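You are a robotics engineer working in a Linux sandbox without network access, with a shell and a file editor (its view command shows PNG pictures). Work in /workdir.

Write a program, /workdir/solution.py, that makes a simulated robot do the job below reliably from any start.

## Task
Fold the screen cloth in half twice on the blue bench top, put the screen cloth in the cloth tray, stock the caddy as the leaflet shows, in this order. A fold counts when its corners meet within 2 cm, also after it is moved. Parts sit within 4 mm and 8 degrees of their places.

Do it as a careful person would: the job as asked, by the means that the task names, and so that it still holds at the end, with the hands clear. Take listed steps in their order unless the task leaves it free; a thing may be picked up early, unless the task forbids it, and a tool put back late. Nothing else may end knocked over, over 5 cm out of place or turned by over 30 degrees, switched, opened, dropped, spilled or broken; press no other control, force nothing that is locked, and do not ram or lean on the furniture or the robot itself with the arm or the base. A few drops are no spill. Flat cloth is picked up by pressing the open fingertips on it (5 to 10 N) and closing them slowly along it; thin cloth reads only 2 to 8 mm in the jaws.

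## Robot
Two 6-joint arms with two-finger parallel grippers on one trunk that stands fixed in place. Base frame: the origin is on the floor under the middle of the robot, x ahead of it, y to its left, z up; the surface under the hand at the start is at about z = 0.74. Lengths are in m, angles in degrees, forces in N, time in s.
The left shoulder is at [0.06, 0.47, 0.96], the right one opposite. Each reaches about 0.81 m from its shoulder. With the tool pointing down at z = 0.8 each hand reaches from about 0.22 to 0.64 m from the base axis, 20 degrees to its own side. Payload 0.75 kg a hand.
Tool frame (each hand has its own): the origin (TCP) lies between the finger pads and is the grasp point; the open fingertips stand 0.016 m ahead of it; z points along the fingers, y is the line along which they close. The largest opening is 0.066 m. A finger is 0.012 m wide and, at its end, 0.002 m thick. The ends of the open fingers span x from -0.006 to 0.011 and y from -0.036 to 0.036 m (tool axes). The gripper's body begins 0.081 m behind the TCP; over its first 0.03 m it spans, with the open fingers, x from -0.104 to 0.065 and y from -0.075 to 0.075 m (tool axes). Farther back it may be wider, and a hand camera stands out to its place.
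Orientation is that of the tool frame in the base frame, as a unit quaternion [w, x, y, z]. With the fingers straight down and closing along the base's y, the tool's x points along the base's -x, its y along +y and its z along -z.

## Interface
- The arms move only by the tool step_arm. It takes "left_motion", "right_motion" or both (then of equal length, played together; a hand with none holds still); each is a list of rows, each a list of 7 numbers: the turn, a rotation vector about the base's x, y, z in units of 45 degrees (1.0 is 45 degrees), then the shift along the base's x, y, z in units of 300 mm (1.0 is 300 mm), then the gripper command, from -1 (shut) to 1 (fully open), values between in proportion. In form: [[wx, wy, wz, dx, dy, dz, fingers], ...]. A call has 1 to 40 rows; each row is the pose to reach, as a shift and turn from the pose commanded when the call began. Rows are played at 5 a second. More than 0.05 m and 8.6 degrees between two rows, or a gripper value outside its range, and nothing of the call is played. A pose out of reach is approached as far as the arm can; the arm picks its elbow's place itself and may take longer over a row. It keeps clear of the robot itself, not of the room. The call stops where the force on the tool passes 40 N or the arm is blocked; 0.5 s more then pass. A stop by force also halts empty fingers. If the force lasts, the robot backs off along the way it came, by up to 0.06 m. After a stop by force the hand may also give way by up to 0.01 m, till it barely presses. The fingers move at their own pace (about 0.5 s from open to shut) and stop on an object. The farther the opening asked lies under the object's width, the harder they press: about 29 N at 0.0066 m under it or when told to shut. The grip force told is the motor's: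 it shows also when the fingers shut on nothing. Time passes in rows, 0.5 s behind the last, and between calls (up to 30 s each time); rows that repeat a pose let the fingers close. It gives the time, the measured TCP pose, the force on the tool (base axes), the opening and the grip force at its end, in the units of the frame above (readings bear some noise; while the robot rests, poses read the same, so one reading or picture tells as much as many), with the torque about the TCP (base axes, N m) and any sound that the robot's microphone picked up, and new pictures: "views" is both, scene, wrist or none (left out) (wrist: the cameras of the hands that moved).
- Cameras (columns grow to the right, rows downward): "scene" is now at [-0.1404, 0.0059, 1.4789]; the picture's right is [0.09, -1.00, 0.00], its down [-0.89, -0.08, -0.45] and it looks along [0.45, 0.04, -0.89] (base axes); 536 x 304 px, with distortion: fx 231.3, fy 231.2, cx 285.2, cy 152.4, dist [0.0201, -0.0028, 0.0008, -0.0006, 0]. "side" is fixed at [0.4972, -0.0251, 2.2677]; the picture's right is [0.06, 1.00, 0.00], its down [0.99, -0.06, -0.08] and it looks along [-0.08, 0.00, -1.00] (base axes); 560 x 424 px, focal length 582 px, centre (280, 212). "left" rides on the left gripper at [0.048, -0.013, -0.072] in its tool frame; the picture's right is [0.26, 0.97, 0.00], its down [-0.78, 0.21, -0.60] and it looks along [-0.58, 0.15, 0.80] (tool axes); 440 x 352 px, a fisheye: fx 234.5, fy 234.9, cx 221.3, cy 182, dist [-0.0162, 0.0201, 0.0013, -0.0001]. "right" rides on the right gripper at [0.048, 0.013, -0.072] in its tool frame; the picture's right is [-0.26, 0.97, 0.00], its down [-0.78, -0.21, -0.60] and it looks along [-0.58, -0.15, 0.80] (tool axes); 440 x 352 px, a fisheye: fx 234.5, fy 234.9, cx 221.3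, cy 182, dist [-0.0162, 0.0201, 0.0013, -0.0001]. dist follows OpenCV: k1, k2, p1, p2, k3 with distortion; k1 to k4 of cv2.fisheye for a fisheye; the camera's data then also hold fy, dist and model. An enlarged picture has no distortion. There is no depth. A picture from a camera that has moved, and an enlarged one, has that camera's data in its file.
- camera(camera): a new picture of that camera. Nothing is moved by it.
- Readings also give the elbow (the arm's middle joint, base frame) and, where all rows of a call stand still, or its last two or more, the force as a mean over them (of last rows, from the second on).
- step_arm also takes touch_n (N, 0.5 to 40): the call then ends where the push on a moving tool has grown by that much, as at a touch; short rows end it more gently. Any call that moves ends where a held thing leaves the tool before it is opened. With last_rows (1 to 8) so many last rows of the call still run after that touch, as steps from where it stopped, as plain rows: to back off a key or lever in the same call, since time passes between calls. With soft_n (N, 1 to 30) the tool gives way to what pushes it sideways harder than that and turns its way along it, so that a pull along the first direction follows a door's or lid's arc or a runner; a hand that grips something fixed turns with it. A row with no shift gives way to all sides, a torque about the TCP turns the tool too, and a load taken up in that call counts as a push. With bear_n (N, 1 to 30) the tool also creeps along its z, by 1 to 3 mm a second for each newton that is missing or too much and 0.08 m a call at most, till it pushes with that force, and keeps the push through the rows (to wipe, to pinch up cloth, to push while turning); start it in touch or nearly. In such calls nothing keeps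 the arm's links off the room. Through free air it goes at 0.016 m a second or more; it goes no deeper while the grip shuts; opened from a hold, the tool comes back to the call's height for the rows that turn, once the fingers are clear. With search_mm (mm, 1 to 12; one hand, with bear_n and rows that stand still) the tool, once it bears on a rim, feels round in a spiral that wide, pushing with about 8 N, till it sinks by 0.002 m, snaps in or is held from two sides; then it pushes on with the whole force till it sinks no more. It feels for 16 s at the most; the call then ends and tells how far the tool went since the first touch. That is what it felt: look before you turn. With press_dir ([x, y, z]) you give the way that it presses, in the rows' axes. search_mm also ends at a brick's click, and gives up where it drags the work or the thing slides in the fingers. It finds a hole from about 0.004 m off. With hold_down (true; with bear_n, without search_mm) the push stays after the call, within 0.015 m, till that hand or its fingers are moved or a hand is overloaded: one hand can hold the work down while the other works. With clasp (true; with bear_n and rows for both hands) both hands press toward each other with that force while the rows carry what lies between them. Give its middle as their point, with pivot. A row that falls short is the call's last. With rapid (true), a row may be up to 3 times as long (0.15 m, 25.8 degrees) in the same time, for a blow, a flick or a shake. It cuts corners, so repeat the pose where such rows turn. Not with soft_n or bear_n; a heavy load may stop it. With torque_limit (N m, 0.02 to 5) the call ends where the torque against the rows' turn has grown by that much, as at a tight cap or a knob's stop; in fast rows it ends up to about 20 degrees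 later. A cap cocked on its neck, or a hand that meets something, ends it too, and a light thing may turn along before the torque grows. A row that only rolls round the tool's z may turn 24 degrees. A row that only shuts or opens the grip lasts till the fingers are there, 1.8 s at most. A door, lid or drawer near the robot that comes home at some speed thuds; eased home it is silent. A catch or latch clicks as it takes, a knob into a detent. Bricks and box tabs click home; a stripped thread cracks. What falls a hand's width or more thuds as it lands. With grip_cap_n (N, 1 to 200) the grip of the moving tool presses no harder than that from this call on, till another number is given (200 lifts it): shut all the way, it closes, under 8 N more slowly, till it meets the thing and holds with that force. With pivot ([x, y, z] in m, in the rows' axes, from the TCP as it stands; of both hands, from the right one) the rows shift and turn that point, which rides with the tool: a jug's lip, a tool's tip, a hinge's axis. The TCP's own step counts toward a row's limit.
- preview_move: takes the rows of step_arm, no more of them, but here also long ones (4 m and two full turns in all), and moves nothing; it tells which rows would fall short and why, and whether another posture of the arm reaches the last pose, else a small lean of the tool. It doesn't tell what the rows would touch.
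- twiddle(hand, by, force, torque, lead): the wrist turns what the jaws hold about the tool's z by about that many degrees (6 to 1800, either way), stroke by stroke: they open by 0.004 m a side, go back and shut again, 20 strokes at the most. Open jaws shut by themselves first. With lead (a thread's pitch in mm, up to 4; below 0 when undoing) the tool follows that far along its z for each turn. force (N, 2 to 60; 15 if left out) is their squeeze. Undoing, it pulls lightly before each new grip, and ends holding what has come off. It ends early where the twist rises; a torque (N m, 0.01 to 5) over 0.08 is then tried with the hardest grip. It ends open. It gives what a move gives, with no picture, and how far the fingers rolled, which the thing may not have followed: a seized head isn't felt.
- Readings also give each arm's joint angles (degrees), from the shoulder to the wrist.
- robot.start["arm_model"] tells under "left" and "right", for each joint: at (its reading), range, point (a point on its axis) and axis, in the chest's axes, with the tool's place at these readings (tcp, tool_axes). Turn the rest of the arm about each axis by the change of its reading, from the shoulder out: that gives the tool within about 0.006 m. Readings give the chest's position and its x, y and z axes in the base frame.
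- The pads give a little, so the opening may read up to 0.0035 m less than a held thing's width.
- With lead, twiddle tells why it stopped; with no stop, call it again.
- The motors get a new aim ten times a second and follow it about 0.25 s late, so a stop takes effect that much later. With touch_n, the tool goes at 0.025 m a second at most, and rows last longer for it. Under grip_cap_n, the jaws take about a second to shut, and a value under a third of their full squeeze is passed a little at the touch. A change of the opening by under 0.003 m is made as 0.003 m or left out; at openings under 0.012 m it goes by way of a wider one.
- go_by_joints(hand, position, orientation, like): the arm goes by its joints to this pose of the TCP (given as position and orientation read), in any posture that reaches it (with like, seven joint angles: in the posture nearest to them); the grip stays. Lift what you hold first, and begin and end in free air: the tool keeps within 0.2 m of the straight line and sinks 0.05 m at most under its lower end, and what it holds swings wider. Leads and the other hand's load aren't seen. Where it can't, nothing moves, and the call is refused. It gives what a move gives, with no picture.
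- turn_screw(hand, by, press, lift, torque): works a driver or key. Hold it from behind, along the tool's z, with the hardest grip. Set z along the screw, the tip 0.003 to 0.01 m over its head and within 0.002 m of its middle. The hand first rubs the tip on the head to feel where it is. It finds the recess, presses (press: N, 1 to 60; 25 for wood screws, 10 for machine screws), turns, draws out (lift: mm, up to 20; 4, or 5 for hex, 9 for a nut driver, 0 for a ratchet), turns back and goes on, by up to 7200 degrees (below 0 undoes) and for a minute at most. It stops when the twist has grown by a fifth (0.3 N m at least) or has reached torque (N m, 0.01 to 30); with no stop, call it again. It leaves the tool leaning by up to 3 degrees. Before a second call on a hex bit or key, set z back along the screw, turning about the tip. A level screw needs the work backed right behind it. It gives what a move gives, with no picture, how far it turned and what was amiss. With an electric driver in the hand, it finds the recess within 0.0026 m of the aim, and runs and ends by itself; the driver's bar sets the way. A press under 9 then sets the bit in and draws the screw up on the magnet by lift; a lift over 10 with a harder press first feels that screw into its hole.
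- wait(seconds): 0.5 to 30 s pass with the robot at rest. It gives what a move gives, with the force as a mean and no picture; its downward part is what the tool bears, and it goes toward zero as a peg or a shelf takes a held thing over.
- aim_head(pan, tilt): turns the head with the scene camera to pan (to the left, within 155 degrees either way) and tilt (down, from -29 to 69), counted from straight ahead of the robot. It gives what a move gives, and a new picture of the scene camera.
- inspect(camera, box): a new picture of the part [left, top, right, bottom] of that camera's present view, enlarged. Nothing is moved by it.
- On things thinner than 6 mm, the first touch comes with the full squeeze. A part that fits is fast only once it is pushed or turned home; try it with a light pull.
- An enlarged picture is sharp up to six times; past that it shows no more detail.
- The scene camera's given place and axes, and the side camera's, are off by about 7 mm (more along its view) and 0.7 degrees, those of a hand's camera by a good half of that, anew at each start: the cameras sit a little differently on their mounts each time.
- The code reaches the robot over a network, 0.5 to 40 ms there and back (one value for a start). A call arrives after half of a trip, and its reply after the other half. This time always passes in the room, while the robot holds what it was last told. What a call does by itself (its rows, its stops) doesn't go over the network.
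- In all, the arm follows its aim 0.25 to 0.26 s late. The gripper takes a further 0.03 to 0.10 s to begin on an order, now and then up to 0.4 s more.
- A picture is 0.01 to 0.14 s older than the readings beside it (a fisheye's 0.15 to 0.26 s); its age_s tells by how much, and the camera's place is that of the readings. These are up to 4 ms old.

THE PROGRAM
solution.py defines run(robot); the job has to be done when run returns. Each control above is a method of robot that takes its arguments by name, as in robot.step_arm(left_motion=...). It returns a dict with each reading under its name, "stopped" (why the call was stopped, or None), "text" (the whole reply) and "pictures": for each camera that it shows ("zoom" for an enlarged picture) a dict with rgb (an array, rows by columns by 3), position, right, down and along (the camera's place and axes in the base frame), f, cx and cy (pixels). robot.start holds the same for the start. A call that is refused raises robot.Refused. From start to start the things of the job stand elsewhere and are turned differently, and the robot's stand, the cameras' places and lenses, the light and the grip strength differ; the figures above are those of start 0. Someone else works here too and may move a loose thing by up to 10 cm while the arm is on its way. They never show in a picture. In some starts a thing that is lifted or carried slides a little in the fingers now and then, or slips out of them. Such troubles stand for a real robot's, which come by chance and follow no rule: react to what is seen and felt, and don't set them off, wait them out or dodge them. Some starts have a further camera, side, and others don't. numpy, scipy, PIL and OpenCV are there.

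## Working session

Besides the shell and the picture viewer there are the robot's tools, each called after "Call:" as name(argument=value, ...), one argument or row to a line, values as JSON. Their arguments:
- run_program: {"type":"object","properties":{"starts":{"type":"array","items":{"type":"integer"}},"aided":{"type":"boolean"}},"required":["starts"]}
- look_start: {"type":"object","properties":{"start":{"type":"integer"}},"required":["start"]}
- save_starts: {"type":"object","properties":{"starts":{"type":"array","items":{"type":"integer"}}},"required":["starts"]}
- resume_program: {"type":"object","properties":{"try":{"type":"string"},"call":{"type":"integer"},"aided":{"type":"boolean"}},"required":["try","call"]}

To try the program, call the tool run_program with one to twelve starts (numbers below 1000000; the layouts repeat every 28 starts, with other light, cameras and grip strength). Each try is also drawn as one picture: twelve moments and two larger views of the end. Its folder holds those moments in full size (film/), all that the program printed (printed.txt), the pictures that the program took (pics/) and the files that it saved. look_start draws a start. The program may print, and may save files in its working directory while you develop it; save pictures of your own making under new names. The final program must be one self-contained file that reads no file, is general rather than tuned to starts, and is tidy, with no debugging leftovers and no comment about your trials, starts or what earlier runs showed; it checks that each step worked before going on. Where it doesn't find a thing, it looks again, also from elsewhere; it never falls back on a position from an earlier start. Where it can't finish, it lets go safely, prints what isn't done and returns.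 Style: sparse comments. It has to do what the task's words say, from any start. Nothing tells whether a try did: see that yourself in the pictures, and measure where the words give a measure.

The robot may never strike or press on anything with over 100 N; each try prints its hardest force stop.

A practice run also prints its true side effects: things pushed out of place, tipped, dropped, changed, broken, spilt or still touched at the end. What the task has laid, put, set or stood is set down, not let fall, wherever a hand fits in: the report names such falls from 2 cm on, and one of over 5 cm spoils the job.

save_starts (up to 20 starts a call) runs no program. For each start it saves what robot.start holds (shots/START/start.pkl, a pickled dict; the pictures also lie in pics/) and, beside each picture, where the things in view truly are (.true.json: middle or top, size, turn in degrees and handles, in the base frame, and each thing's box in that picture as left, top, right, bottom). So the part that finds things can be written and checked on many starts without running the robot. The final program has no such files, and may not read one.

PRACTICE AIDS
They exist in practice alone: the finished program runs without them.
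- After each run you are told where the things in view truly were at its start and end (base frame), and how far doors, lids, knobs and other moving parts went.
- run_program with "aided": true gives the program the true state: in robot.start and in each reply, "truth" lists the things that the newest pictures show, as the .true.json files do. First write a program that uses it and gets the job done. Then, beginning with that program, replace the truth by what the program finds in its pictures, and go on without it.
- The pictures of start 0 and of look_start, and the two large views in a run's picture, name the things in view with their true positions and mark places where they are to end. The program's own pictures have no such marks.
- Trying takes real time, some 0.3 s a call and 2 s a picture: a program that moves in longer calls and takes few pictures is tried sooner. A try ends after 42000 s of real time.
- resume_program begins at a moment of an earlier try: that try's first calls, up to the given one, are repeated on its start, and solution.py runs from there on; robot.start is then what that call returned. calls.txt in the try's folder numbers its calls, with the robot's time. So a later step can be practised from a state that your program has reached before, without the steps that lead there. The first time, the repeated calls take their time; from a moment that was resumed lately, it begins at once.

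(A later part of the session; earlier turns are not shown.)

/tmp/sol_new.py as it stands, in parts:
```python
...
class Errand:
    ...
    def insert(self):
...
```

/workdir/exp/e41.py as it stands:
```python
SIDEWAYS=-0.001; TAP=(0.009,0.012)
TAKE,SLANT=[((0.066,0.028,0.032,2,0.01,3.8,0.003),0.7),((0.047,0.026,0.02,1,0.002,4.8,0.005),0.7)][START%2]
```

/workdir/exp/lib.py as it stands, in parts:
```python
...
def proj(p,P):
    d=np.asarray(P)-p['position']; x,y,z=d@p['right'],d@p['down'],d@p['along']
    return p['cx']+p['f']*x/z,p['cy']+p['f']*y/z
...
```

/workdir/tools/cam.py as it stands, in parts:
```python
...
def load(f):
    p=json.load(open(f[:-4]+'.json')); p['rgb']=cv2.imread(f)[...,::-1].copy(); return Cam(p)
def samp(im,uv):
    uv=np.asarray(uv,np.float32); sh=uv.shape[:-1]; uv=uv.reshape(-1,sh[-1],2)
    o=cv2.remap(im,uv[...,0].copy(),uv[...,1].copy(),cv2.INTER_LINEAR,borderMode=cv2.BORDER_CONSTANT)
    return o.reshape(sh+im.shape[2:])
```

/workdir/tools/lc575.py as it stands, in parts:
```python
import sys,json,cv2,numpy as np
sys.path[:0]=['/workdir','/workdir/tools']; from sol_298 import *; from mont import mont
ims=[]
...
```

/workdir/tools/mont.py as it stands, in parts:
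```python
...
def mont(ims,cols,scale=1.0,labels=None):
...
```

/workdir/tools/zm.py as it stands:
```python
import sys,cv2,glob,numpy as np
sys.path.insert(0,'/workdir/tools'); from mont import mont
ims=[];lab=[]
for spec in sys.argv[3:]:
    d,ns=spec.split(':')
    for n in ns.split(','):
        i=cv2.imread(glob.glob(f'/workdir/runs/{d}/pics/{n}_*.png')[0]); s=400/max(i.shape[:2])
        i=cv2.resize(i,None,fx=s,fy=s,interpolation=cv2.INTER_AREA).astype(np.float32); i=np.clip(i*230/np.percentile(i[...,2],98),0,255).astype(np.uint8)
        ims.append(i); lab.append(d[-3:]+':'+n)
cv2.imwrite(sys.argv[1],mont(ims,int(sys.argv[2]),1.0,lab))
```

View /tmp/z.png

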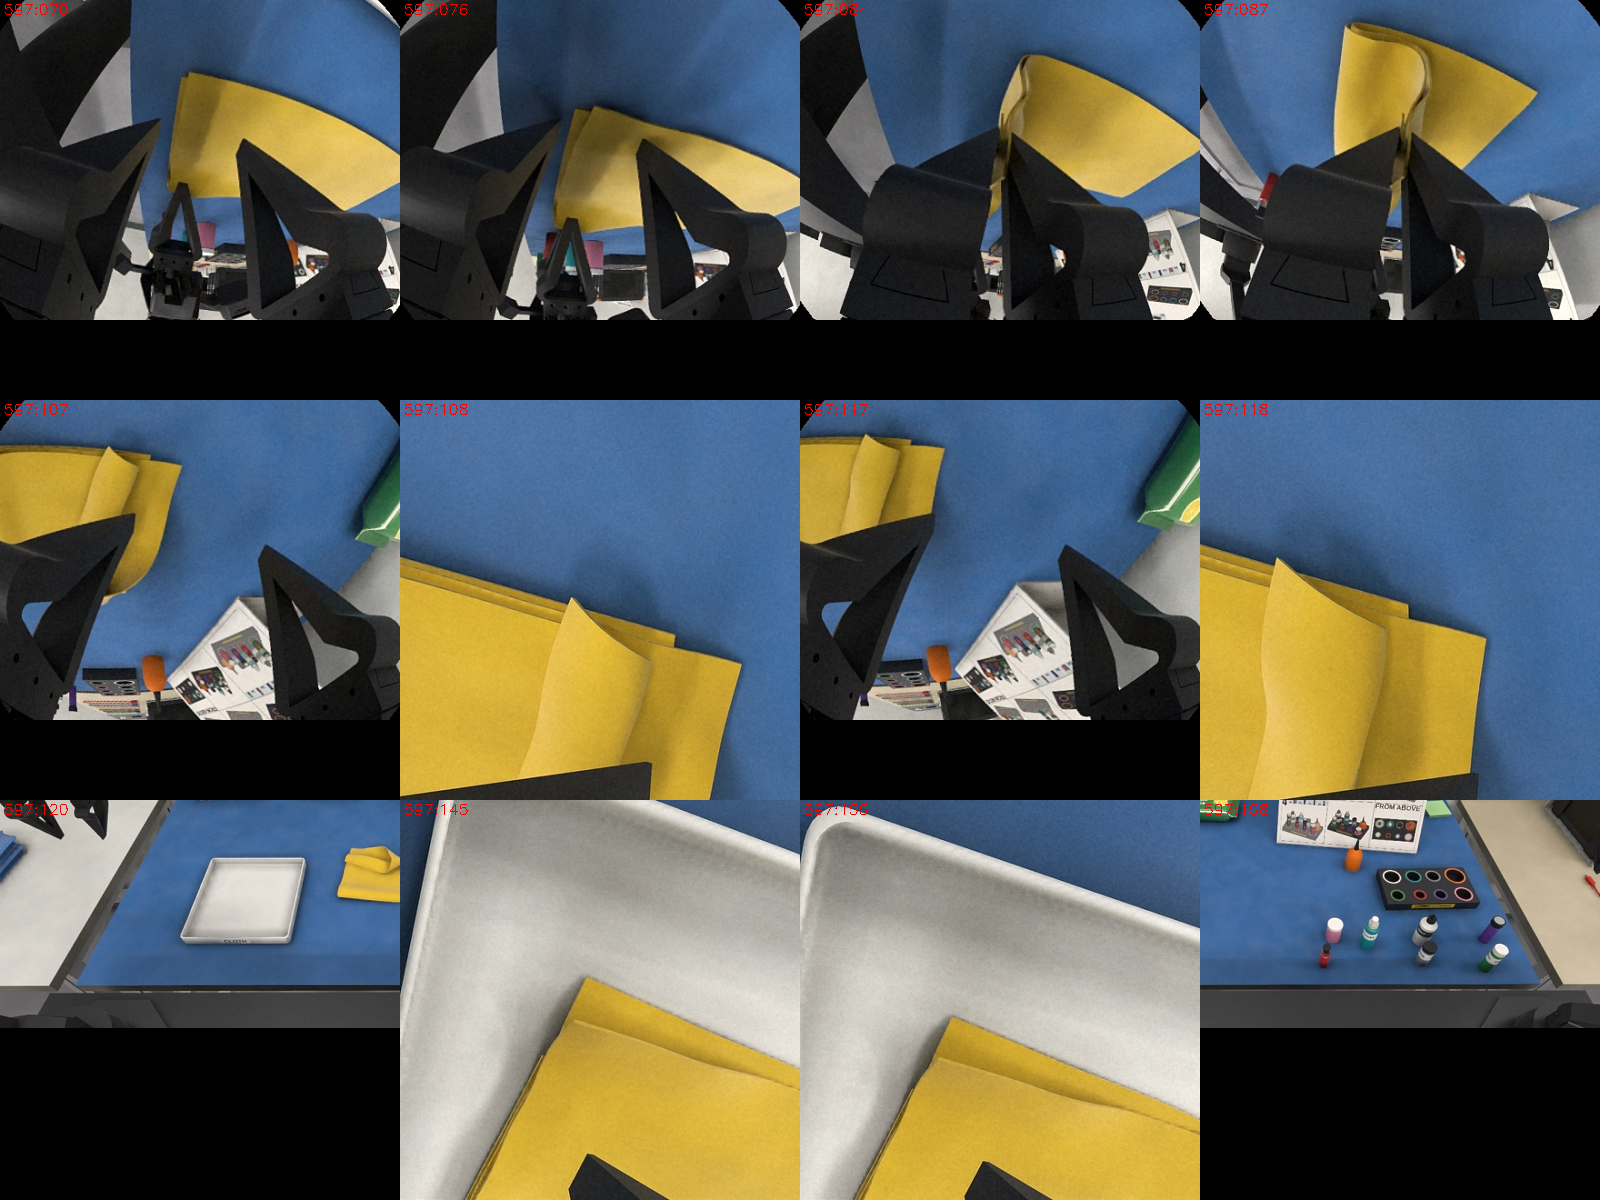

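```bash
cd /workdir && ls runs/301_start599/pics runs/301_start593/pics runs/301_start600/pics runs/299_start587/pics | grep -v json | tr '\n' ' ' | sed 's/\.png//g' | cut -c1-3500; ls runs/301_start597; cat runs/301_start597/pics/087_left.json; cat runs/301_start597/pics/084_left.json
```

```text
runs/299_start587/pics: 000_left 000_right 000_scene 000_side 002_scene 003_scene 004_zoom 007_right 009_right 012_right 014_right 017_zoom 018_scene 019_zoom 021_left 024_left 027_left 029_left 032_zoom 033_zoom 035_zoom 038_right 040_scene 041_zoom 044_zoom 045_left 046_right 048_zoom 069_zoom 071_left 077_left 086_left 088_left 095_right 108_left 109_zoom 117_left 118_zoom 120_zoom 121_scene 122_zoom 125_left 131_left 140_zoom 141_scene 142_zoom 144_left 145_zoom 153_left 154_zoom 157_zoom 159_right 162_right 164_right 167_right 170_right 172_right 175_right 177_right 179_right 181_right 186_right 188_right 190_right 194_right 196_right 198_right 200_right 204_right 207_right 209_right 212_right 214_right 216_right 218_right 221_right 225_right 227_right 229_right 233_right 235_right 237_right 239_right 243_right 245_right 248_right 251_right 253_right 255_right 257_right 262_right 264_right 266_right 269_right 271_right 273_right 278_right 280_right 282_right 285_right 287_right 289_right 294_right 296_right 298_right 301_right 303_right 305_right 308_right 312_right  runs/301_start593/pics: 000_left 000_right 000_scene 000_side 002_scene 003_scene 004_zoom 006_right 009_right 012_right 014_right 017_zoom 018_scene 019_zoom 021_left 024_left 027_left 029_left 032_zoom 033_zoom 035_zoom 038_right 040_scene 041_zoom 044_right 046_right 055_zoom 057_right 060_right 062_right 067_right 077_scene 078_zoom 081_zoom 082_left 083_right 085_zoom 109_zoom 112_left 118_left 127_left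 129_left 136_right 153_left 154_zoom 161_left 162_zoom 165_zoom 166_scene 167_zoom 170_left 175_left 182_left 190_zoom 191_scene 192_zoom 194_left 195_zoom 204_left 205_zoom 208_zoom 210_right 212_right 215_right 218_right 220_right 222_right 227_right 229_right 231_right 235_right 237_right 240_right 242_right 244_right 248_right 250_right 252_right 256_right 258_right 260_right 262_right 264_right 268_right 271_right 273_right 277_right 279_right 281_right 283_right 288_right 290_right 292_right 295_right 297_right 299_right 304_right 306_right 308_right 311_right 313_right 315_right 319_right 322_right 324_right 328_right 330_right 332_right 334_right 336_right 341_right 343_right 345_right 349_right 351_right 353_right 358_right  runs/301_start599/pics: 000_left 000_right 000_scene 000_side 002_scene 003_scene 004_zoom 006_right 009_right 011_right 014_right 016_zoom 017_scene 018_zoom 020_left 023_left 025_left 028_left 030_zoom 031_zoom 034_zoom 036_right 039_scene 040_zoom 043_zoom 044_left 045_right 047_zoom 069_zoom 071_left 077_left 089_left 091_left 098_right 113_left 114_zoom 122_left 123_zoom 125_zoom 126_scene 127_zoom 130_left 136_left 145_zoom 146_scene 147_zoom 149_left 150_zoom 158_left 159_zoom 166_left 168_left 170_left 176_left 177_zoom 184_left 185_zoom 189_zoom 191_right 193_right 195_right 200_right 202_right 204_right 206_right 211_right 213_right 215_right 219_right 222_right 224_right 226_right 228_right 232_right 234_right 236_right 241_right 243_right 245_right 247_right 251_right 254_right 256_right 260_right 262_right 264_right 266_right 268_right 273_right 275_right 277_right 281_right 284_right 286_right 288_right 292_right 294_right 296_right 301_right 303_right 305_right 307_right 309_right 313_right 315_right 317_right 322_right 324_right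 326_right 330_right 333_right 335_right 339_right 341_right 343_right 345_right 349_right  runs/301_start600/pics: 000_left 000_right 000_scene 000_side 002_scene 003_scene 004_zoom 007_right 00
calls.txt
film
film.png
pics
printed.txt
solution.py
{"position": [0.4559, 0.2176, 0.8791], "right": [0.971, 0.2177, -0.0995], "down": [0.1955, -0.4813, 0.8546], "along": [0.1382, -0.8491, -0.5098], "f": 234.5, "cx": 221.3, "cy": 182.0, "fy": 234.9, "dist": [-0.0162, 0.0201, 0.0013, -0.0001], "model": "fisheye", "age_s": 0.193}{"position": [0.339, 0.2244, 0.8669], "right": [0.9695, 0.2243, -0.0984], "down": [0.1991, -0.4878, 0.8499], "along": [0.1426, -0.8436, -0.5176], "f": 234.5, "cx": 221.3, "cy": 182.0, "fy": 234.9, "dist": [-0.0162, 0.0201, 0.0013, -0.0001], "model": "fisheye", "age_s": 0.191}
```

```bash
cd /workdir && python3 tools/zm.py /tmp/z.png 4 301_start597:094 299_start587:088,095,108,109,118 301_start599:091,098,113,114,123,150,159,166,177,185
```

```text
(no output)
```

View /tmp/z.png

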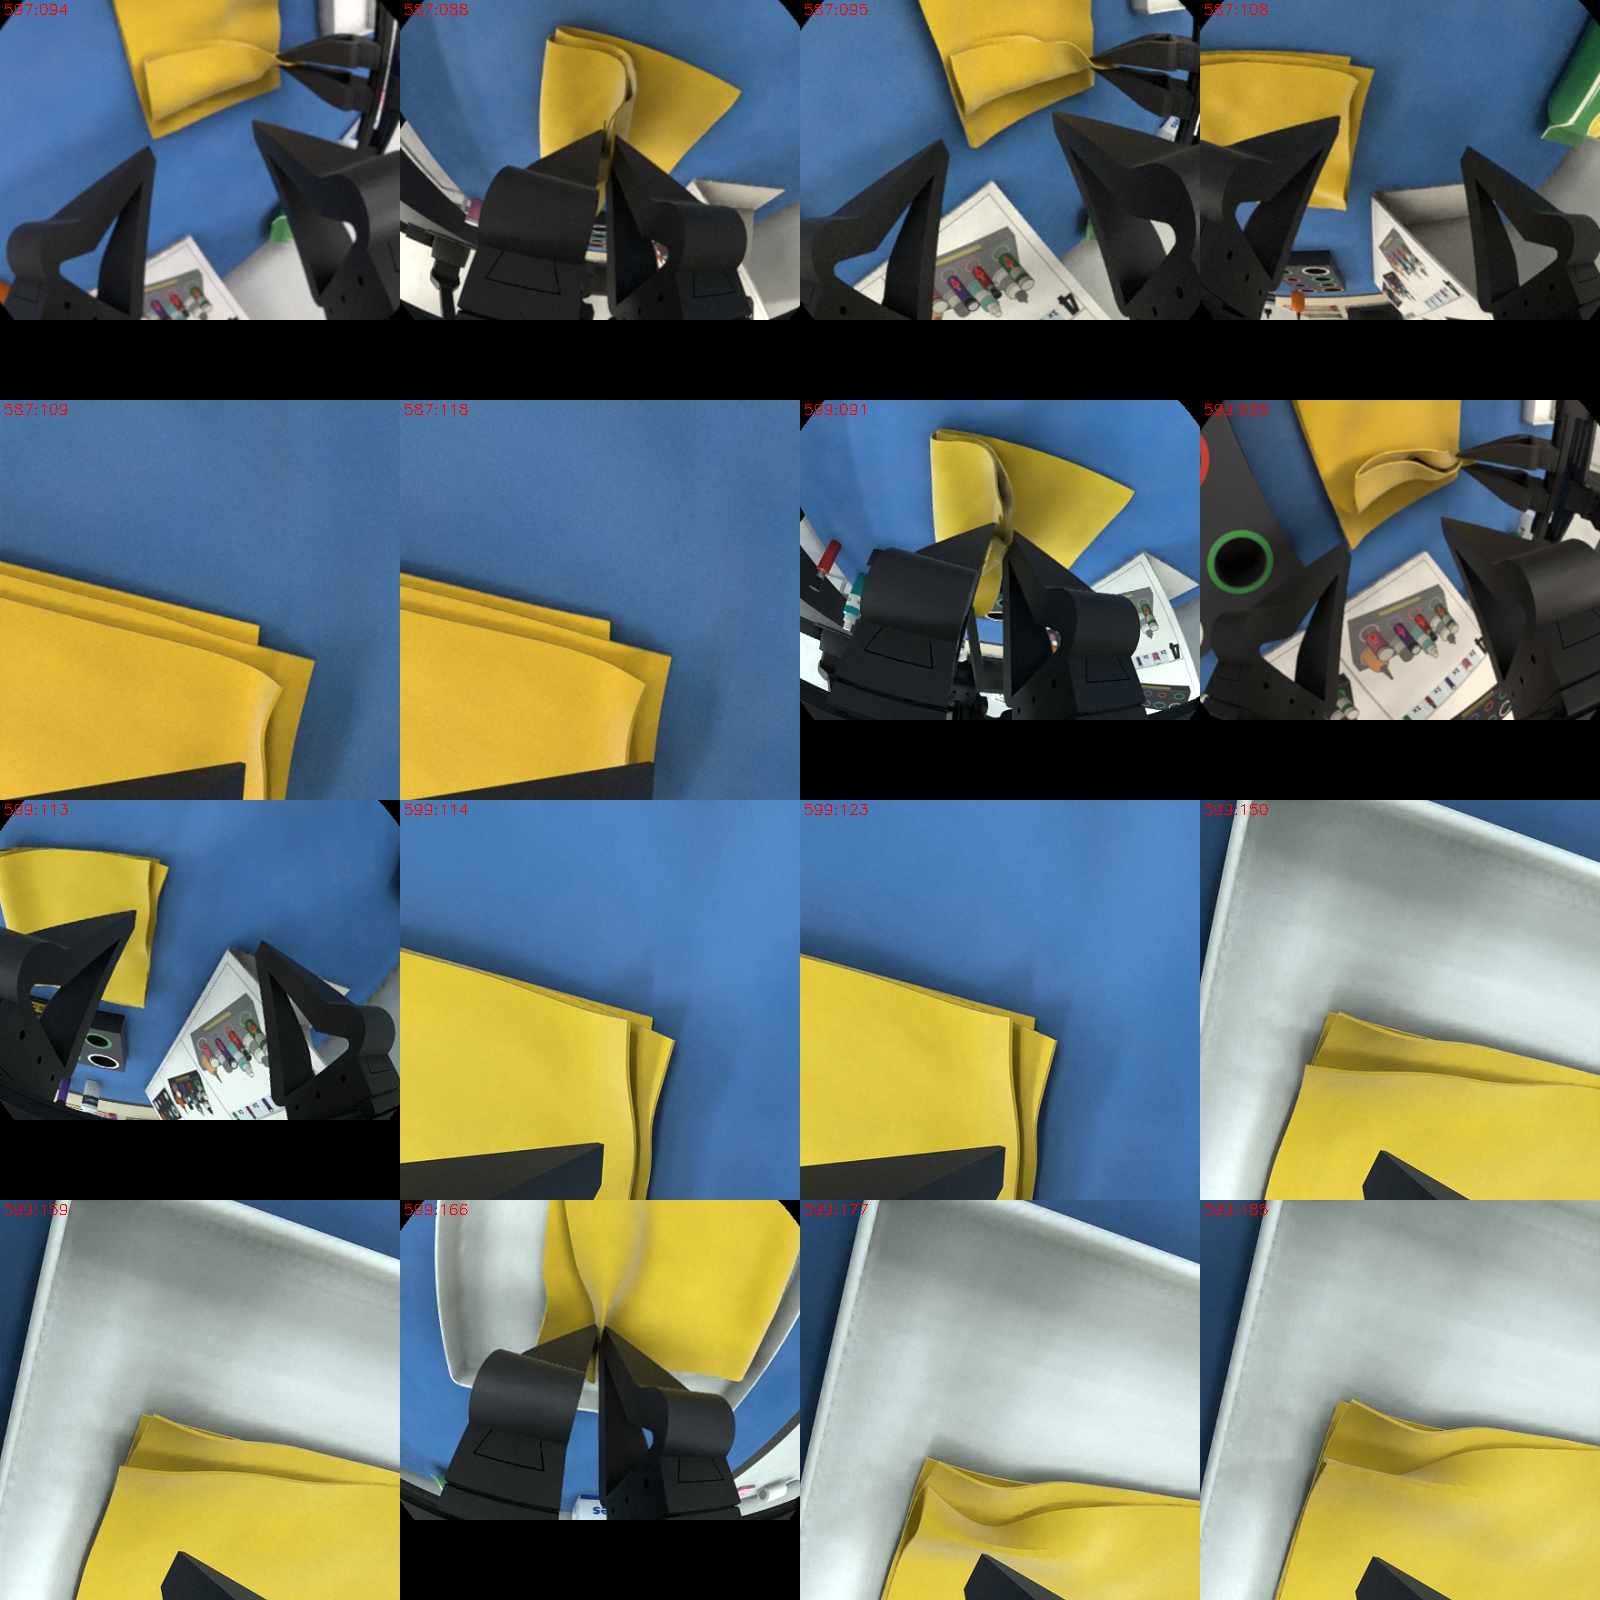

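```bash
cd /workdir && cat tools/tk2.py; cat exp/e51.py | head -60; grep -h "^C" runs/292_start548/printed.txt | cut -c1-220; grep -v "^C" runs/292_start548/printed.txt | cut -c1-160
```

```text
import sys,re,glob
for r in sys.argv[1:]:
  for d in sorted(glob.glob(f'/workdir/runs/{r}_*')):
    t=open(d+'/log.txt').read()
    if 'C take' not in t and 'N lifted' not in t: continue
    t=t[t.index('C f1'):]; t=t.split('C far')[0]; out=d[-3:]
    for l in t.split('\n'):
        w=l.split(); P=re.findall(r'\(([^)]*)\)',l)
        if l.startswith('C f1'): out+=' (%s)'%P[1]+(' '+w[-1] if w[-1][-1]!=']' and w[-1]!='0.0' else '')
        elif l.startswith('N land'): out+=' L'+' '.join(w[-3:])
        elif l[:4] in('N cl','N fi','N ag','N li'): out+=' '+w[1][0]+w[3]
        elif l.startswith('C take'): out+=' LOST' if float(w[-1])>0.4 else ' ok'
        if l[:4]=='N li': out+=' |'
    print(out)
_dc=do_cloth
def do_cloth(rig,bench,undone):
    try: _dc(rig,bench,undone)
    except Failed as e: note("FAILED",e)
    undone[:]=['x']; raise Failed('end')
Stopped: end. Not done: x.
```

```bash
cd /workdir && cat runs/292_start548/log.txt | cut -c1-200; cat tools/mk.sh; grep -n "def note" -A45 exp/e41.py | head -90
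```

```text
N tray #27 [ 0. -1.] 0.23800000000000007
N parts #31 caddy 0.13 [-2.  1.] 0.71/2 0.78/1 0.71/2 0.77/1 0.82/0 0.67/4 0.78/3 0.75/3
N plan #34 [411.  105.5] 0.0 18.7 []
N down #45 [ 0.2 -0.2] [-2.4 -1.1]
N pinch #49 [0.0026, 0.0026] [-0.1 -0.1] [-1.9 -1.8] -0.0 -0.1
N hang #52 (142 -9 40) (146 -6 39) (-150 14 50) (-151 3 41)
N laid #54 [0.0022, 0.0022]
C f1 #58 (4 6 1) (3 5 2) c3,c2 (146 61) (-152 61) [-150.3   68. ] [151.7  68.3] [nan 3.8]
SAVE strip 60
N near #62 [-149.4   66.5]
N land #68 [-5.8  4. ] None 3.0 2.9
C f1 #69 (2 8 1) (-4 2 28) c3,c2 (145 62) (-123 62) 12.8
N closed #72 4.2
N lifted #74 2.9
C take #76 (2 8 1) (3 0 33) c3,c2 (145 62) (-73 60) 2.9 0.0
C far #79 (2 8 1) (1 0 33) c3,c2 (145 62) (37 60) [151.7  68.3] [150.4  69.2]
C held #82 (2 8 1) (-32 -5 43) (-32 -5 11) max 56 top 45 c3 (145 62 1) [-35.8 -22.6]
N cling #87 0.0 0.0
C f2 #91 (2 8 2) (10 1 2) (-10 -2 22) max 28 top 23 c3 (145 62 0) 
C tap #100 (2 8 2) (10 1 2) (0 -1 16) max 17 top 20 c3 (145 62 0) 
C first #104 (2 8 2) (10 1 2) (0 -1 16) max 17 top 20 c3 (145 62 0) [154.4  72.2] [ -8.5 -10.5]
C tap #111 (2 8 2) (10 2 2) (0 0 16) max 17 top 20 c3 (145 62 0) 
C seen #115 (2 8 2) (10 2 2) (0 0 16) max 17 top 20 c3 (145 62 0) [155.2  72.5] [ -9.2 -10. ] 4.8 7.8
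SAVE packet 117
N tray #119 [ 0. -1.] 0.23800000000000007
N packet #121 [-0.3 -2.7] [150.5 150.7] -0.9
N crease #124 7.9
N land #129 [-9.5 -5.2] -10.1 0.8 -5.2
C land #129 (2 8 2) (10 2 2) (0 0 16) max 17 top 19 c3 (64 63 0) 
C hold #131 (3 6 2) (11 0 2) (1 -1 16) max 17 top 24 c3 (65 63 0) [-49.6   5.6] 15.0
C down #134 (3 5 2) (6 0 3) (0 -2 17) max 17 top 41 c3 (58 70 4) 4.5
N tray #139 [ 0. -1.] 0.23800000000000007
N packet #141 [-12.5  -0.2] [158.1 154.7] 0.7
SAVE tray 142
C first #145 (3 5 2) (6 0 3) (-1 -2 17) max 17 top 22 c3 (56 70 4) [62.  74.8] [-8.8 -7.5]
C tap #151 (3 5 2) (7 0 3) (1 -2 16) max 16 top 22 c3 (55 69 4) 
C seen #155 (3 5 2) (7 0 3) (1 -2 16) max 16 top 22 c3 (55 69 4) [60.8 74.5] [-7.3 -7.8] 2.9 5.9
FAILED #157 end
R cloth max 16 xy 7 off (-1 22 4) | parts true [-245.8  161.5] z-29 t0 true [-220.   121.3] z-29 t0 true [-112.7  187.8] z-29 t0 true [-220.1  165.6] z-29 t0 true [-175.7  -58.2] z-29 t0 true [-117.1 
#!/bin/sh
cd /workdir; cat src/[a-g]_*.py exp/dbg.py exp/h1.py "$@" > solution.py; python3 tools/lint.py
```

```bash
cd /workdir && cat > tools/rel.py <<'EOF'
"""release table: take gap, hold, c1/c2 before and after"""
import sys,re,glob,numpy as np
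rows=[]
for d in sorted(glob.glob('/workdir/runs/*_start*')):
    r=int(d.split('/')[-1][:3])
    if r<int(sys.argv[1]): continue
    try: t=open(d+'/log.txt').read()
    except: continue
    L=t.split('\n')
    g=lambda k:[l for l in L if l.startswith(k)]
    if not(g('C take') and g('C held') and g('C f2')): continue
    P=lambda l:[np.array(p.split(),float) for p in re.findall(r'\(([^)]*)\)',l)]
    w=g('C take')[-1].split(')')[-1].split(); gap=float(w[0])
    h=g('C held')[-1]; m=re.search(r'\[([^]]*)\]',h)
    if not m: continue
    hold=np.array(m[1].split(),float)
    H=P(h); F=P(g('C f2')[-1]); T=P((g('C first') or g('C tap') or g('C f2'))[0])
    rows.append((gap,d.split('/')[-1].replace('start',''),hold,H,F,T))
for gap,n,hold,H,F,T in sorted(rows,key=lambda r:r[0]):
    if gap>float(sys.argv[2]): continue
    f=lambda a:'(%3d %3d %2d)'%tuple(a)
    print(gap,n,'hold %.0f %.0f'%tuple(hold),'held',f(H[1]),f(H[2]),'f2',f(F[1]),f(F[2]),'tap',f(T[1]),f(T[2]),'c1-h %.0f c2-h %.0f'%(T[1][0]-hold[0],T[2][0]-hold[0]),'slid %d'%(F[3][0]-H[3][0]))
print(len(rows), sum(r[0]<=3.5 for r in rows))
EOF
python3 tools/rel.py 207 3.9
```

```text
2.2 207_434 hold -34 -16 held (-26   0 35) (-27 -12 11) f2 ( 11   7  2) (  4   2 11) tap ( 11   7  2) (  5   2  5) c1-h 45 c2-h 39 slid 1
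2.3 291_506 hold -36 -19 held (-35 -12 29) (-35  -6 20) f2 ( -2   2  6) ( -9   4 10) tap ( -2   3  6) (-10   6  6) c1-h 34 c2-h 26 slid 0
2.4 292_524 hold -35 -23 held (-31 -11 31) (-32  -8 22) f2 (  5   6  1) (  0   5  4) tap (  5   6  1) (  3   7  3) c1-h 40 c2-h 38 slid 0
2.5 241_474 hold -36 -24 held (-29  -9 30) (-29 -11 14) f2 (  1   5  3) (-14   0  8) tap (  1   5  3) (-14   0  8) c1-h 37 c2-h 22 slid -1
2.5 278_506 hold -36 -24 held (-34   3 11) (-33  -4 12) f2 ( 13   2 14) (-13  -5 22) tap ( 13   2 14) (-13  -6 22) c1-h 49 c2-h 23 slid -1
2.5 278_513 hold -36 -24 held (-30  -5 29) (-31  -8 19) f2 ( 15   2  0) ( 11  -5 10) tap ( 16   2  0) ( 12  -6  9) c1-h 52 c2-h 48 slid 0
2.6 241_477 hold -36 -21 held (-32 -10 17) (-32  -7 17) f2 (-11   7 14) (-14   3  8) tap ( -5  11 11) (-15   3  8) c1-h 31 c2-h 21 slid 0
2.7 238_463 hold -36 -20 held (-34  -7 39) (-34  -2 11) f2 (  7   1  4) ( -2   1 18) tap (  8   1  5) (  3   1 15) c1-h 44 c2-h 39 slid 0
2.7 291_537 hold -36 -27 held (-30 -21 37) (-29 -11 10) f2 ( 17 -14  6) (  1 -10 21) tap ( 17 -13  6) (  6  -9 18) c1-h 53 c2-h 42 slid 0
2.8 241_476 hold -34 -22 held (-35  -5 42) (-36  -1 12) f2 (  9   3  3) (-10   0 19) tap (  9   4  3) (  1   3 10) c1-h 43 c2-h 35 slid 0
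2.8 291_513 hold -36 -23 held (-30 -12 28) (-30  -7  8) f2 (  8  -1  2) (  5  -3 17) tap (  8   0  2) (  8  -3 13) c1-h 44 c2-h 44 slid 0
2.9 207_435 hold -33 -17 held (-29   0 38) (-31  -9  8) f2 (  8   2  3) ( -6  -5 19) tap (  8   3  3) (  0  -5 16) c1-h 41 c2-h 33 slid 0
2.9 238_468 hold -35 -20 held (-32   0 42) (-32  -1 10) f2 ( 12   7  3) ( -1   1 18) tap ( 12   7  3) (  5   1 14) c1-h 47 c2-h 40 slid 0
2.9 238_469 hold -35 -18 held (-28   4 40) (-29   0 10) f2 ( 10   8  3) ( -6   2 21) tap ( 10   8  3) (  1   3 17) c1-h 45 c2-h 36 slid 0
2.9 292_546 hold -36 -23 held (-15   5 43) (-15   5 13) f2 ( 29  14  3) ( 10  10 20) tap ( 28  14  2) ( 23  10 16) c1-h 64 c2-h 59 slid 1
2.9 292_548 hold -36 -23 held (-32  -5 43) (-32  -5 11) f2 ( 10   1  2) (-10  -2 22) tap ( 10   1  2) (  0  -1 16) c1-h 46 c2-h 36 slid 0
2.9 292_553 hold -35 -21 held (-27   0 41) (-30  -3 11) f2 (  9   4  3) ( -6  -1 20) tap (  8   4  3) ( -1  -1 17) c1-h 43 c2-h 34 slid 0
3.0 207_427 hold -32 -17 held (-26   3 41) (-28   0 11) f2 ( 15   6  1) (  3   3 19) tap ( 15   6  1) (  6   2 18) c1-h 46 c2-h 38 slid 0
3.0 241_478 hold -36 -18 held (-31  -2 40) (-32  -1 10) f2 (  6   3  3) ( -7   0 21) tap (  6   3  3) (  0   1 15) c1-h 42 c2-h 36 slid 0
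3.0 278_498 hold -36 -24 held (-34  -9 43) (-35  -4 12) f2 (  8   0  3) ( -6  -3 21) tap (  8   0  3) (  0  -2 15) c1-h 44 c2-h 36 slid 0
3.0 279_532 hold -36 -23 held (-30  -4 44) (-30  -7 13) f2 ( 13   4  3) ( -2   0 16) tap ( 13   4  3) (  1   1 12) c1-h 48 c2-h 36 slid 0
3.1 241_480 hold -35 -22 held (-31  -3 41) (-31 -10 11) f2 (  9   0  7) ( -5  -7 21) tap ( 11   0  7) (  4  -7 17) c1-h 46 c2-h 39 slid 0
3.1 241_484 hold -35 -24 held (-35   5 11) (-34   2 12) f2 ( -3   9 18) ( -7  -1 15) tap (  1  10 14) ( -6   1 10) c1-h 36 c2-h 29 slid 0
3.1 279_523 hold -35 -19 held (-29 -20 32) (-29  -5 11) f2 ( 13  -6 12) ( -7  -4 21) tap ( 15  -3  6) (  2  -4 16) c1-h 50 c2-h 37 slid 0
3.2 220_459 hold -34 -18 held (-36   6 15) (-35  11 20) f2 ( -6  13 17) (-11  19 10) tap (  2  21 10) (-11  22  6) c1-h 36 c2-h 23 slid 0
3.3 226_430 hold -35 -19 held (-30   1 41) (-31  -3 11) f2 ( 10   4  3) ( -7  -2 21) tap ( 10   4  3) (  3  -2 16) c1-h 45 c2-h 38 slid 0
3.3 226_463 hold -36 -18 held (-43   9 13) (-44   1  7) f2 (-12  13 18) (-26   8 19) tap ( -9  15 17) (-18  10 14) c1-h 28 c2-h 18 slid 0
3.4 226_358 hold -36 -20 held (-37  -3 30) (-37   2  8) f2 (  5   5 11) (-12   3 20) tap (  8   8  5) ( -7   6 15) c1-h 44 c2-h 29 slid 0
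3.4 291_524 hold -33 -25 held (-29  -3 20) (-28 -10 12) f2 ( 17  -1  9) (-14  -9 32) tap ( 26  -2  4) (-14   3 22) c1-h 59 c2-h 19 slid 0
3.5 220_465 hold -35 -17 held (-36   5 15) (-36  -2  9) f2 ( -6   8 19) (-10   1 18) tap (  1   9 13) ( -6   3 15) c1-h 36 c2-h 29 slid 1
3.6 208_442 hold -33 -17 held (-29   3 40) (-32   2  9) f2 ( 10   8  0) ( -2   5 16) tap (  9   8  0) (  0   6 16) c1-h 42 c2-h 33 slid 1
3.6 220_460 hold -30 -19 held (-30   1 14) (-31  -6  8) f2 (  0   9 18) ( -1   2 15) tap (  0   9 18) ( -1   3 15) c1-h 30 c2-h 29 slid 5
3.6 220_463 hold -32 -18 held (-43  17 19) (-43  17  9) f2 ( -9  26 16) (-19  25 14) tap ( -8  27 16) (-18  27 11) c1-h 24 c2-h 14 slid 0
3.6 238_460 hold -30 -19 held (-31  -1 16) (-30   0 18) f2 (  8   3 15) (  7   2 16) tap (  9   3 14) (  7   3 15) c1-h 39 c2-h 37 slid 0
3.6 241_483 hold -34 -20 held (-31  -7 32) (-31   1 10) f2 ( 11   2 10) ( -1   7 15) tap ( 13   8  6) (  2   9 11) c1-h 46 c2-h 36 slid 0
3.6 278_463 hold -33 -22 held (-31   1 21) (-30  -1 10) f2 ( 10   7 15) (  1   3 18) tap ( 14   9  9) (  3   4 15) c1-h 47 c2-h 36 slid 0
3.8 279_527 hold -33 -21 held (-29  -1 17) (-29  -6 10) f2 ( -7   9 22) (-25   5 11) tap ( 10   7 16) ( -9   4 19) c1-h 43 c2-h 24 slid 0
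3.8 297_559 hold -32 -17 held (-29   1 15) (-29  -2  9) f2 (  3   2 20) ( -4   0 22) tap (  9   5 13) (  5   2 16) c1-h 41 c2-h 37 slid 0
3.9 226_460 hold -32 -19 held (-30  -1 13) (-30  -6  9) f2 (  1   0 19) ( -4  -5 20) tap (  2   0 18) ( -1  -4 19) c1-h 34 c2-h 31 slid 0
3.9 278_430 hold -33 -24 held (-30  -4 16) (-30 -11 10) f2 (  3   0 20) ( -3  -8 19) tap (  6   1 18) (  0  -7 18) c1-h 39 c2-h 33 slid 0
3.9 292_551 hold -32 -21 held (-41  14 18) (-40  10 12) f2 ( -1  13 18) (-17  12 17) tap (  1  14 15) (-12  12 14) c1-h 33 c2-h 20 slid 0
131 30
```

```bash
cd /workdir && cat tools/cam.py | head -60; ls runs/292_start548/pics runs/292_start553/pics | grep -v json | tr '\n' ' ' | sed 's/\.png//g'
```

```text
import json,cv2,numpy as np
class Cam:
    def __init__(s,p):
        s.p=np.array(p['position'],float); R=np.array([p['right'],p['down'],p['along']],float).T
        U,_,V=np.linalg.svd(R); s.R=U@V
        s.f=p['f']; s.fy=p.get('fy',p['f']); s.cx=p['cx']; s.cy=p['cy']; s.model=p.get('model'); s.dist=p.get('dist'); s.rgb=p.get('rgb')
    def pix(s,d):
        x,y,z=d[...,0],d[...,1],d[...,2]
        if s.model=='fisheye':
            r=np.hypot(x,y)+1e-12; t=np.arctan2(r,z); k=s.dist; t2=t*t
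            m=t*(1+t2*(k[0]+t2*(k[1]+t2*(k[2]+t2*k[3]))))/r; a,b=x*m,y*m
        else:
            a,b=x/z,y/z
            if s.model=='radial':
                k1,k2,p1,p2,k3=s.dist; r2=a*a+b*b; m=1+r2*(k1+r2*(k2+r2*k3))
                a,b=a*m+2*p1*a*b+p2*(r2+2*a*a),b*m+p1*(r2+2*b*b)+2*p2*a*b
        return np.stack([s.cx+s.f*a,s.cy+s.fy*b],-1)
    def proj(s,P): return s.pix((np.asarray(P)-s.p)@s.R)
def load(f):
    p=json.load(open(f[:-4]+'.json')); p['rgb']=cv2.imread(f)[...,::-1].copy(); return Cam(p)
def samp(im,uv):
    uv=np.asarray(uv,np.float32); sh=uv.shape[:-1]; uv=uv.reshape(-1,sh[-1],2)
    o=cv2.remap(im,uv[...,0].copy(),uv[...,1].copy(),cv2.INTER_LINEAR,borderMode=cv2.BORDER_CONSTANT)
    return o.reshape(sh+im.shape[2:])
runs/292_start548/pics: 000_left 000_right 000_scene 000_side 002_scene 003_scene 004_zoom 006_right 009_right 011_right 014_right 016_zoom 017_scene 018_zoom 020_left 023_left 025_left 028_left 030_zoom 031_zoom 034_zoom 036_right 039_scene 040_zoom 043_zoom 044_left 045_right 047_zoom 064_zoom 071_zoom 072_zoom 075_left 082_left 085_zoom 092_left 093_zoom 096_left 097_zoom 100_zoom 105_right 111_zoom 121_zoom 123_left 124_zoom 125_zoom 133_zoom 135_left 136_zoom 137_zoom 141_zoom 142_scene 143_zoom 146_left 152_left 153_zoom 155_zoom 159_zoom 164_zoom 165_scene 166_zoom 169_left 170_zoom 171_zoom 178_zoom 180_left 181_zoom 182_zoom 187_zoom  runs/292_start553/pics: 000_left 000_right 000_scene 000_side 002_scene 003_scene 004_zoom 006_right 009_right 011_right 014_right 016_zoom 017_scene 018_zoom 020_left 023_left 026_left 028_left 031_zoom 032_zoom 034_zoom 037_right 039_scene 040_zoom 043_right 045_right 050_right 059_scene 060_zoom 063_zoom 064_left 065_right 067_zoom 091_zoom 098_zoom 099_zoom 102_left 109_left 111_zoom 118_left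 119_zoom 121_left 122_zoom 126_zoom 130_right 136_zoom 143_zoom 145_left 146_zoom 147_zoom 154_zoom 156_left 157_zoom 158_zoom 161_zoom 162_scene 163_zoom 166_left 171_left 172_zoom 175_zoom 179_zoom 183_zoom 184_scene 185_zoom 188_left 189_zoom 190_zoom 195_zoom 198_left 199_zoom 200_zoom 205_zoom 
```

```bash
cd /workdir && cat > tools/ortho.py <<'EOF'
"""ortho out cx cy half run:nnn,nnn ... : pictures mapped on the bench plane (x up, y left), 10 mm grid"""
import sys,glob,cv2,numpy as np
sys.path.insert(0,'/workdir/tools'); from cam import *; from mont import mont
ims=[];lab=[]
for spec in sys.argv[3:]:
    d,ns,c=spec.split(':'); cx,cy,h=map(float,c.split(','))
    for n in ns.split(','):
        cam=load(glob.glob(f'/workdir/runs/{d}/pics/{n}_*.png')[0]); N=500
        a=np.linspace(h,-h,N); X,Y=np.meshgrid(cx+a,cy+a,indexing='ij')
        im=samp(cam.rgb,cam.proj(np.stack([X,Y,0*X+.744],-1)))[...,::-1].copy()
        for k in np.arange(np.ceil((cx-h)*50),(cx+h)*50):
            r=int((cx+h-k/50)/2/h*N); cv2.line(im,(0,r),(N,r),(0,0,255),1); cv2.putText(im,'%d'%(k*20),(N-35,r-2),0,.45,(255,255,255))
        ims.append(im); lab.append(d[-3:]+':'+n)
cv2.imwrite(sys.argv[1],mont(ims,int(sys.argv[2]),1.0,lab))
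EOF
cat runs/299_start587/pics/088_left.json | cut -c1-60; echo; cat runs/292_start548/pics/096_left.json | cut -c1-60; echo
python3 tools/ortho.py /tmp/z.png 4 301_start597:068,087,094,107:.52,.11,.14 292_start548:072,096,105,123:.50,.11,.14
```

```text
{"position": [0.4518, 0.2202, 0.8783], "right": [0.9878, 0.1

{"position": [0.4404, 0.2302, 0.883], "right": [0.9277, 0.31
```

View /tmp/z.png

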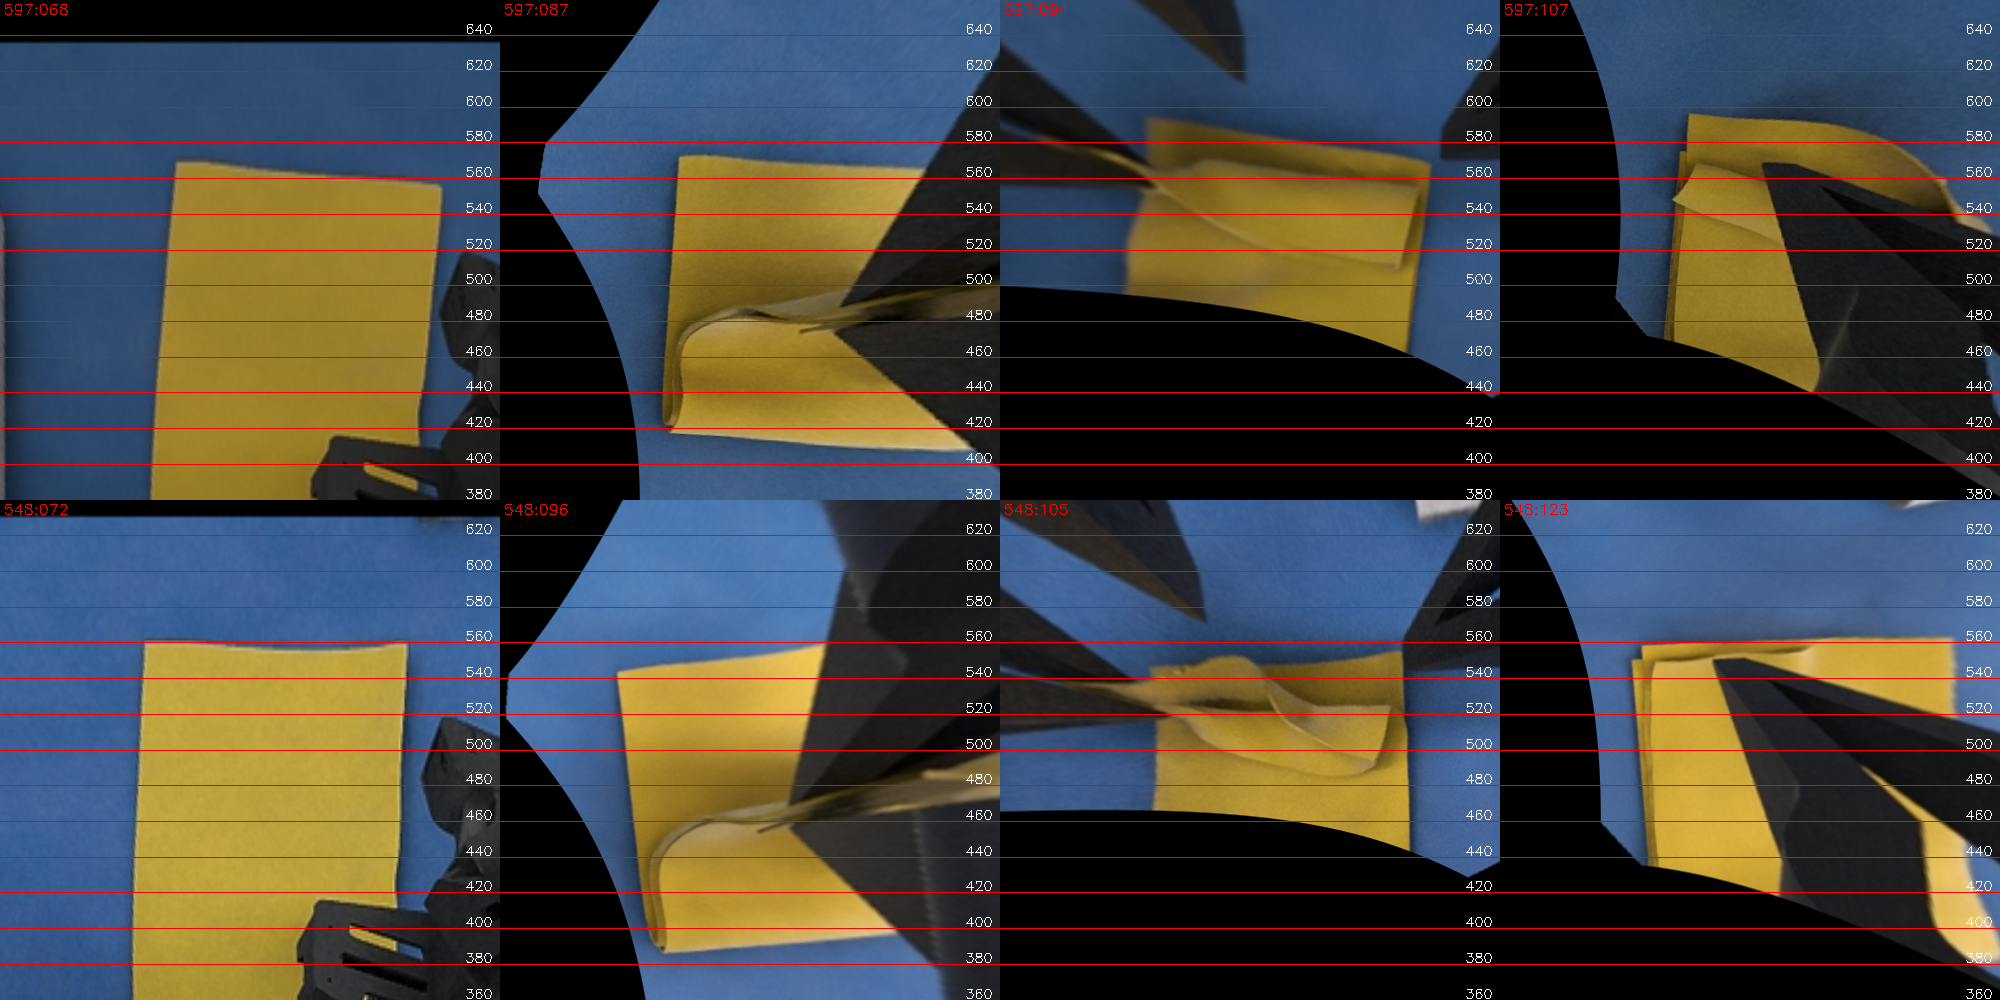

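```bash
cd /workdir && ls runs/301_start600/pics runs/301_start596/pics | grep -v json | grep -v right | tr '\n' ' ' | sed 's/\.png//g'; cat tools/cor.py; python3 tools/cor.py 238 241 278 279 291 292 297 300 | cut -c1-260
```

```text
runs/301_start596/pics: 000_left 000_scene 000_side 002_scene 003_scene 004_zoom 016_zoom 017_scene 018_zoom 020_left 023_left 025_left 028_left 030_zoom 031_zoom 034_zoom 039_scene 040_zoom 058_scene 059_zoom 062_zoom 063_left 066_zoom 088_zoom 090_left 095_left 104_left 106_left 125_left 126_zoom 134_left 135_zoom 138_zoom 139_scene 140_zoom 143_left 148_left 157_zoom 158_scene 159_zoom 161_left 162_zoom 170_left 171_zoom 178_left 180_left 183_left 188_left 189_zoom 196_left 197_zoom 200_zoom  runs/301_start600/pics: 000_left 000_scene 000_side 002_scene 003_scene 004_zoom 017_zoom 018_scene 019_zoom 022_left 024_left 027_left 029_left 032_zoom 033_zoom 035_zoom 040_scene 041_zoom 044_zoom 045_left 048_zoom 070_zoom 072_left 079_left 088_left 090_left 111_left 112_zoom 120_left 121_zoom 129_left 132_left 134_left 140_left 141_zoom 150_left 151_zoom 153_zoom 154_scene 155_zoom 158_left 163_left 172_zoom 173_scene 174_zoom 176_left 177_zoom 187_left 188_zoom 196_left 198_left 200_left 205_left 206_zoom 217_left 218_zoom 221_zoom 332_zoom """corrector table"""
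import sys,re,glob,numpy as np
P=lambda l:np.array([[int(x) for x in p.split()] for p in re.findall(r'\(([^)]*)\)',l)])
B=lambda l:[np.array([float(x) for x in p.split()]) for p in re.findall(r'\[([^]]*)\]',l)]
for r in sys.argv[1:]:
  for d in sorted(glob.glob(f'/workdir/runs/{r}_*')):
    L=[l for l in open(d+'/log.txt') if l.startswith('C ')]
    for i,l in enumerate(L):
        if l.startswith('C pinched'):
            s=[x for x in L[:i] if x.startswith('C seen')][-1]; k=[x for x in L[i:i+4] if x.startswith('C slid')][-1]; dr=[x for x in L[i:] if x.startswith('C drawn')]; e=[x for x in L[i:] if x.startswith('C seen')]
            if not e: continue
            rim=B(s)[0]; oh=float(s.split()[-2]); g=rim[0]-0.7*oh; b,n=B(k)[0][[0,-1]]; c3=P(k)[3]
            f=lambda l:'%s %s %s'%(tuple(P(l)[1].tolist()),tuple(P(l)[2].tolist()),re.search(r'max (\d+)',l)[1])
            print(r,d[-3:],'T' if c3[2] else 'B',f(s),'g',l.split()[-1],'c1',P(k)[1][0],'slid',(c3-P(s)[3])[:2],'rel %.0f abs %.0f'%(g+n-b-c3[0],g+n-c3[0]),'->',tuple(P(dr[0])[2].tolist()),'->',f(e[0]))
238 459 T (4, 3, 12) (-12, 7, 14) 20 g 2.3 c1 3 slid [-17   2] rel 2 abs 5 -> (-15, 4, 6) -> (4, 4, 12) (-12, 6, 11) 17
238 459 T (4, 4, 12) (-12, 6, 11) 17 g 3.7 c1 -19 slid [-6  5] rel -3 abs 0 -> (-7, 6, 13) -> (1, 3, 4) (-1, -3, 11) 17
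238 466 T (1, 11, 11) (-13, 12, 15) 23 g 2.4 c1 2 slid [-13   2] rel -1 abs 3 -> (-9, 8, 13) -> (3, 11, 10) (-10, 12, 10) 19
238 467 T (5, 7, 10) (-10, 11, 14) 20 g 4.1 c1 -11 slid [-7 12] rel 5 abs 8 -> (-11, 0, 19) -> (3, 0, 8) (-9, 2, 8) 12
241 474 B (1, 5, 3) (-13, 1, 8) 20 g 2.9 c1 -17 slid [ 0 -1] rel 4 abs 4 -> (0, 10, 23) -> (9, 11, 3) (-1, 14, 9) 17
241 474 T (4, 16, 2) (-12, 21, 7) 25 g 2.9 c1 -13 slid [-9  4] rel 6 abs 3 -> (-7, 18, 11) -> (4, 20, 0) (-5, 20, 3) 21
241 476 T (8, 3, 3) (-9, 6, 10) 19 g 2.8 c1 -25 slid [10 -5] rel -6 abs -3 -> (-19, 16, 37) -> (-10, 3, 3) (-20, 15, 37) 45
278 430 T (7, 0, 15) (-6, -3, 15) 18 g 2.4 c1 8 slid [-22   3] rel 13 abs 10 -> (-5, 3, 10) -> (9, 0, 11) (3, -2, 11) 14
278 498 T (8, -2, 3) (-8, 1, 16) 21 g 1.9 c1 9 slid [-10   1] rel 8 abs 5 -> (0, 1, 17) -> (8, -2, 3) (1, 0, 16) 16
279 523 T (10, -1, 6) (-6, 0, 16) 19 g 2.4 c1 11 slid [-15   3] rel 11 abs 8 -> (-5, 2, 10) -> (10, -2, 4) (2, -4, 11) 14
279 523 T (10, -2, 4) (2, -4, 11) 14 g 3.5 c1 -22 slid [-9  0] rel -3 abs -6 -> (3, 4, 23) -> (-12, -3, 3) (27, 12, 2) 42
279 527 T (5, 5, 15) (-11, 7, 14) 19 g 2.4 c1 6 slid [-13   3] rel 19 abs 16 -> (-4, 6, 20) -> (7, 8, 11) (1, 7, 14) 16
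279 530 T (8, 3, 12) (-8, 5, 13) 24 g 3.7 c1 -6 slid [-14   4] rel 5 abs 2 -> (-18, 8, 29) -> (8, 5, 9) (-5, 12, 17) 23
291 506 T (2, -1, 8) (-13, 6, 6) 17 g 3.0 c1 -20 slid [-2  0] rel 2 abs -0 -> (-3, -1, 17) -> (-5, -1, 3) (9, -3, 6) 14
291 524 B (25, -2, 4) (-17, 7, 17) 45 g 3.7 c1 -4 slid [-2  0] rel 4 abs 1 -> (-23, 13, 28) -> (11, 18, 5) (-5, 24, 22) 33
291 525 T (4, 2, 10) (-11, 5, 16) 20 g 2.3 c1 4 slid [-17   1] rel 5 abs 2 -> (-9, 1, 6) -> (4, 2, 10) (-8, 2, 7) 13
292 537 T (6, 4, 10) (-11, 7, 15) 20 g 2.2 c1 5 slid [-4  2] rel 7 abs 4 -> (-8, 5, 19) -> (5, 3, 10) (-4, 6, 14) 16
```

```bash
cd /workdir && python3 tools/zm.py /tmp/z.png 5 301_start599:159,168,170,177,185 301_start596:171,180,183,189,197 301_start600:121,132,134,141,151,188,198,200,206,218
```

```text
(no output)
```

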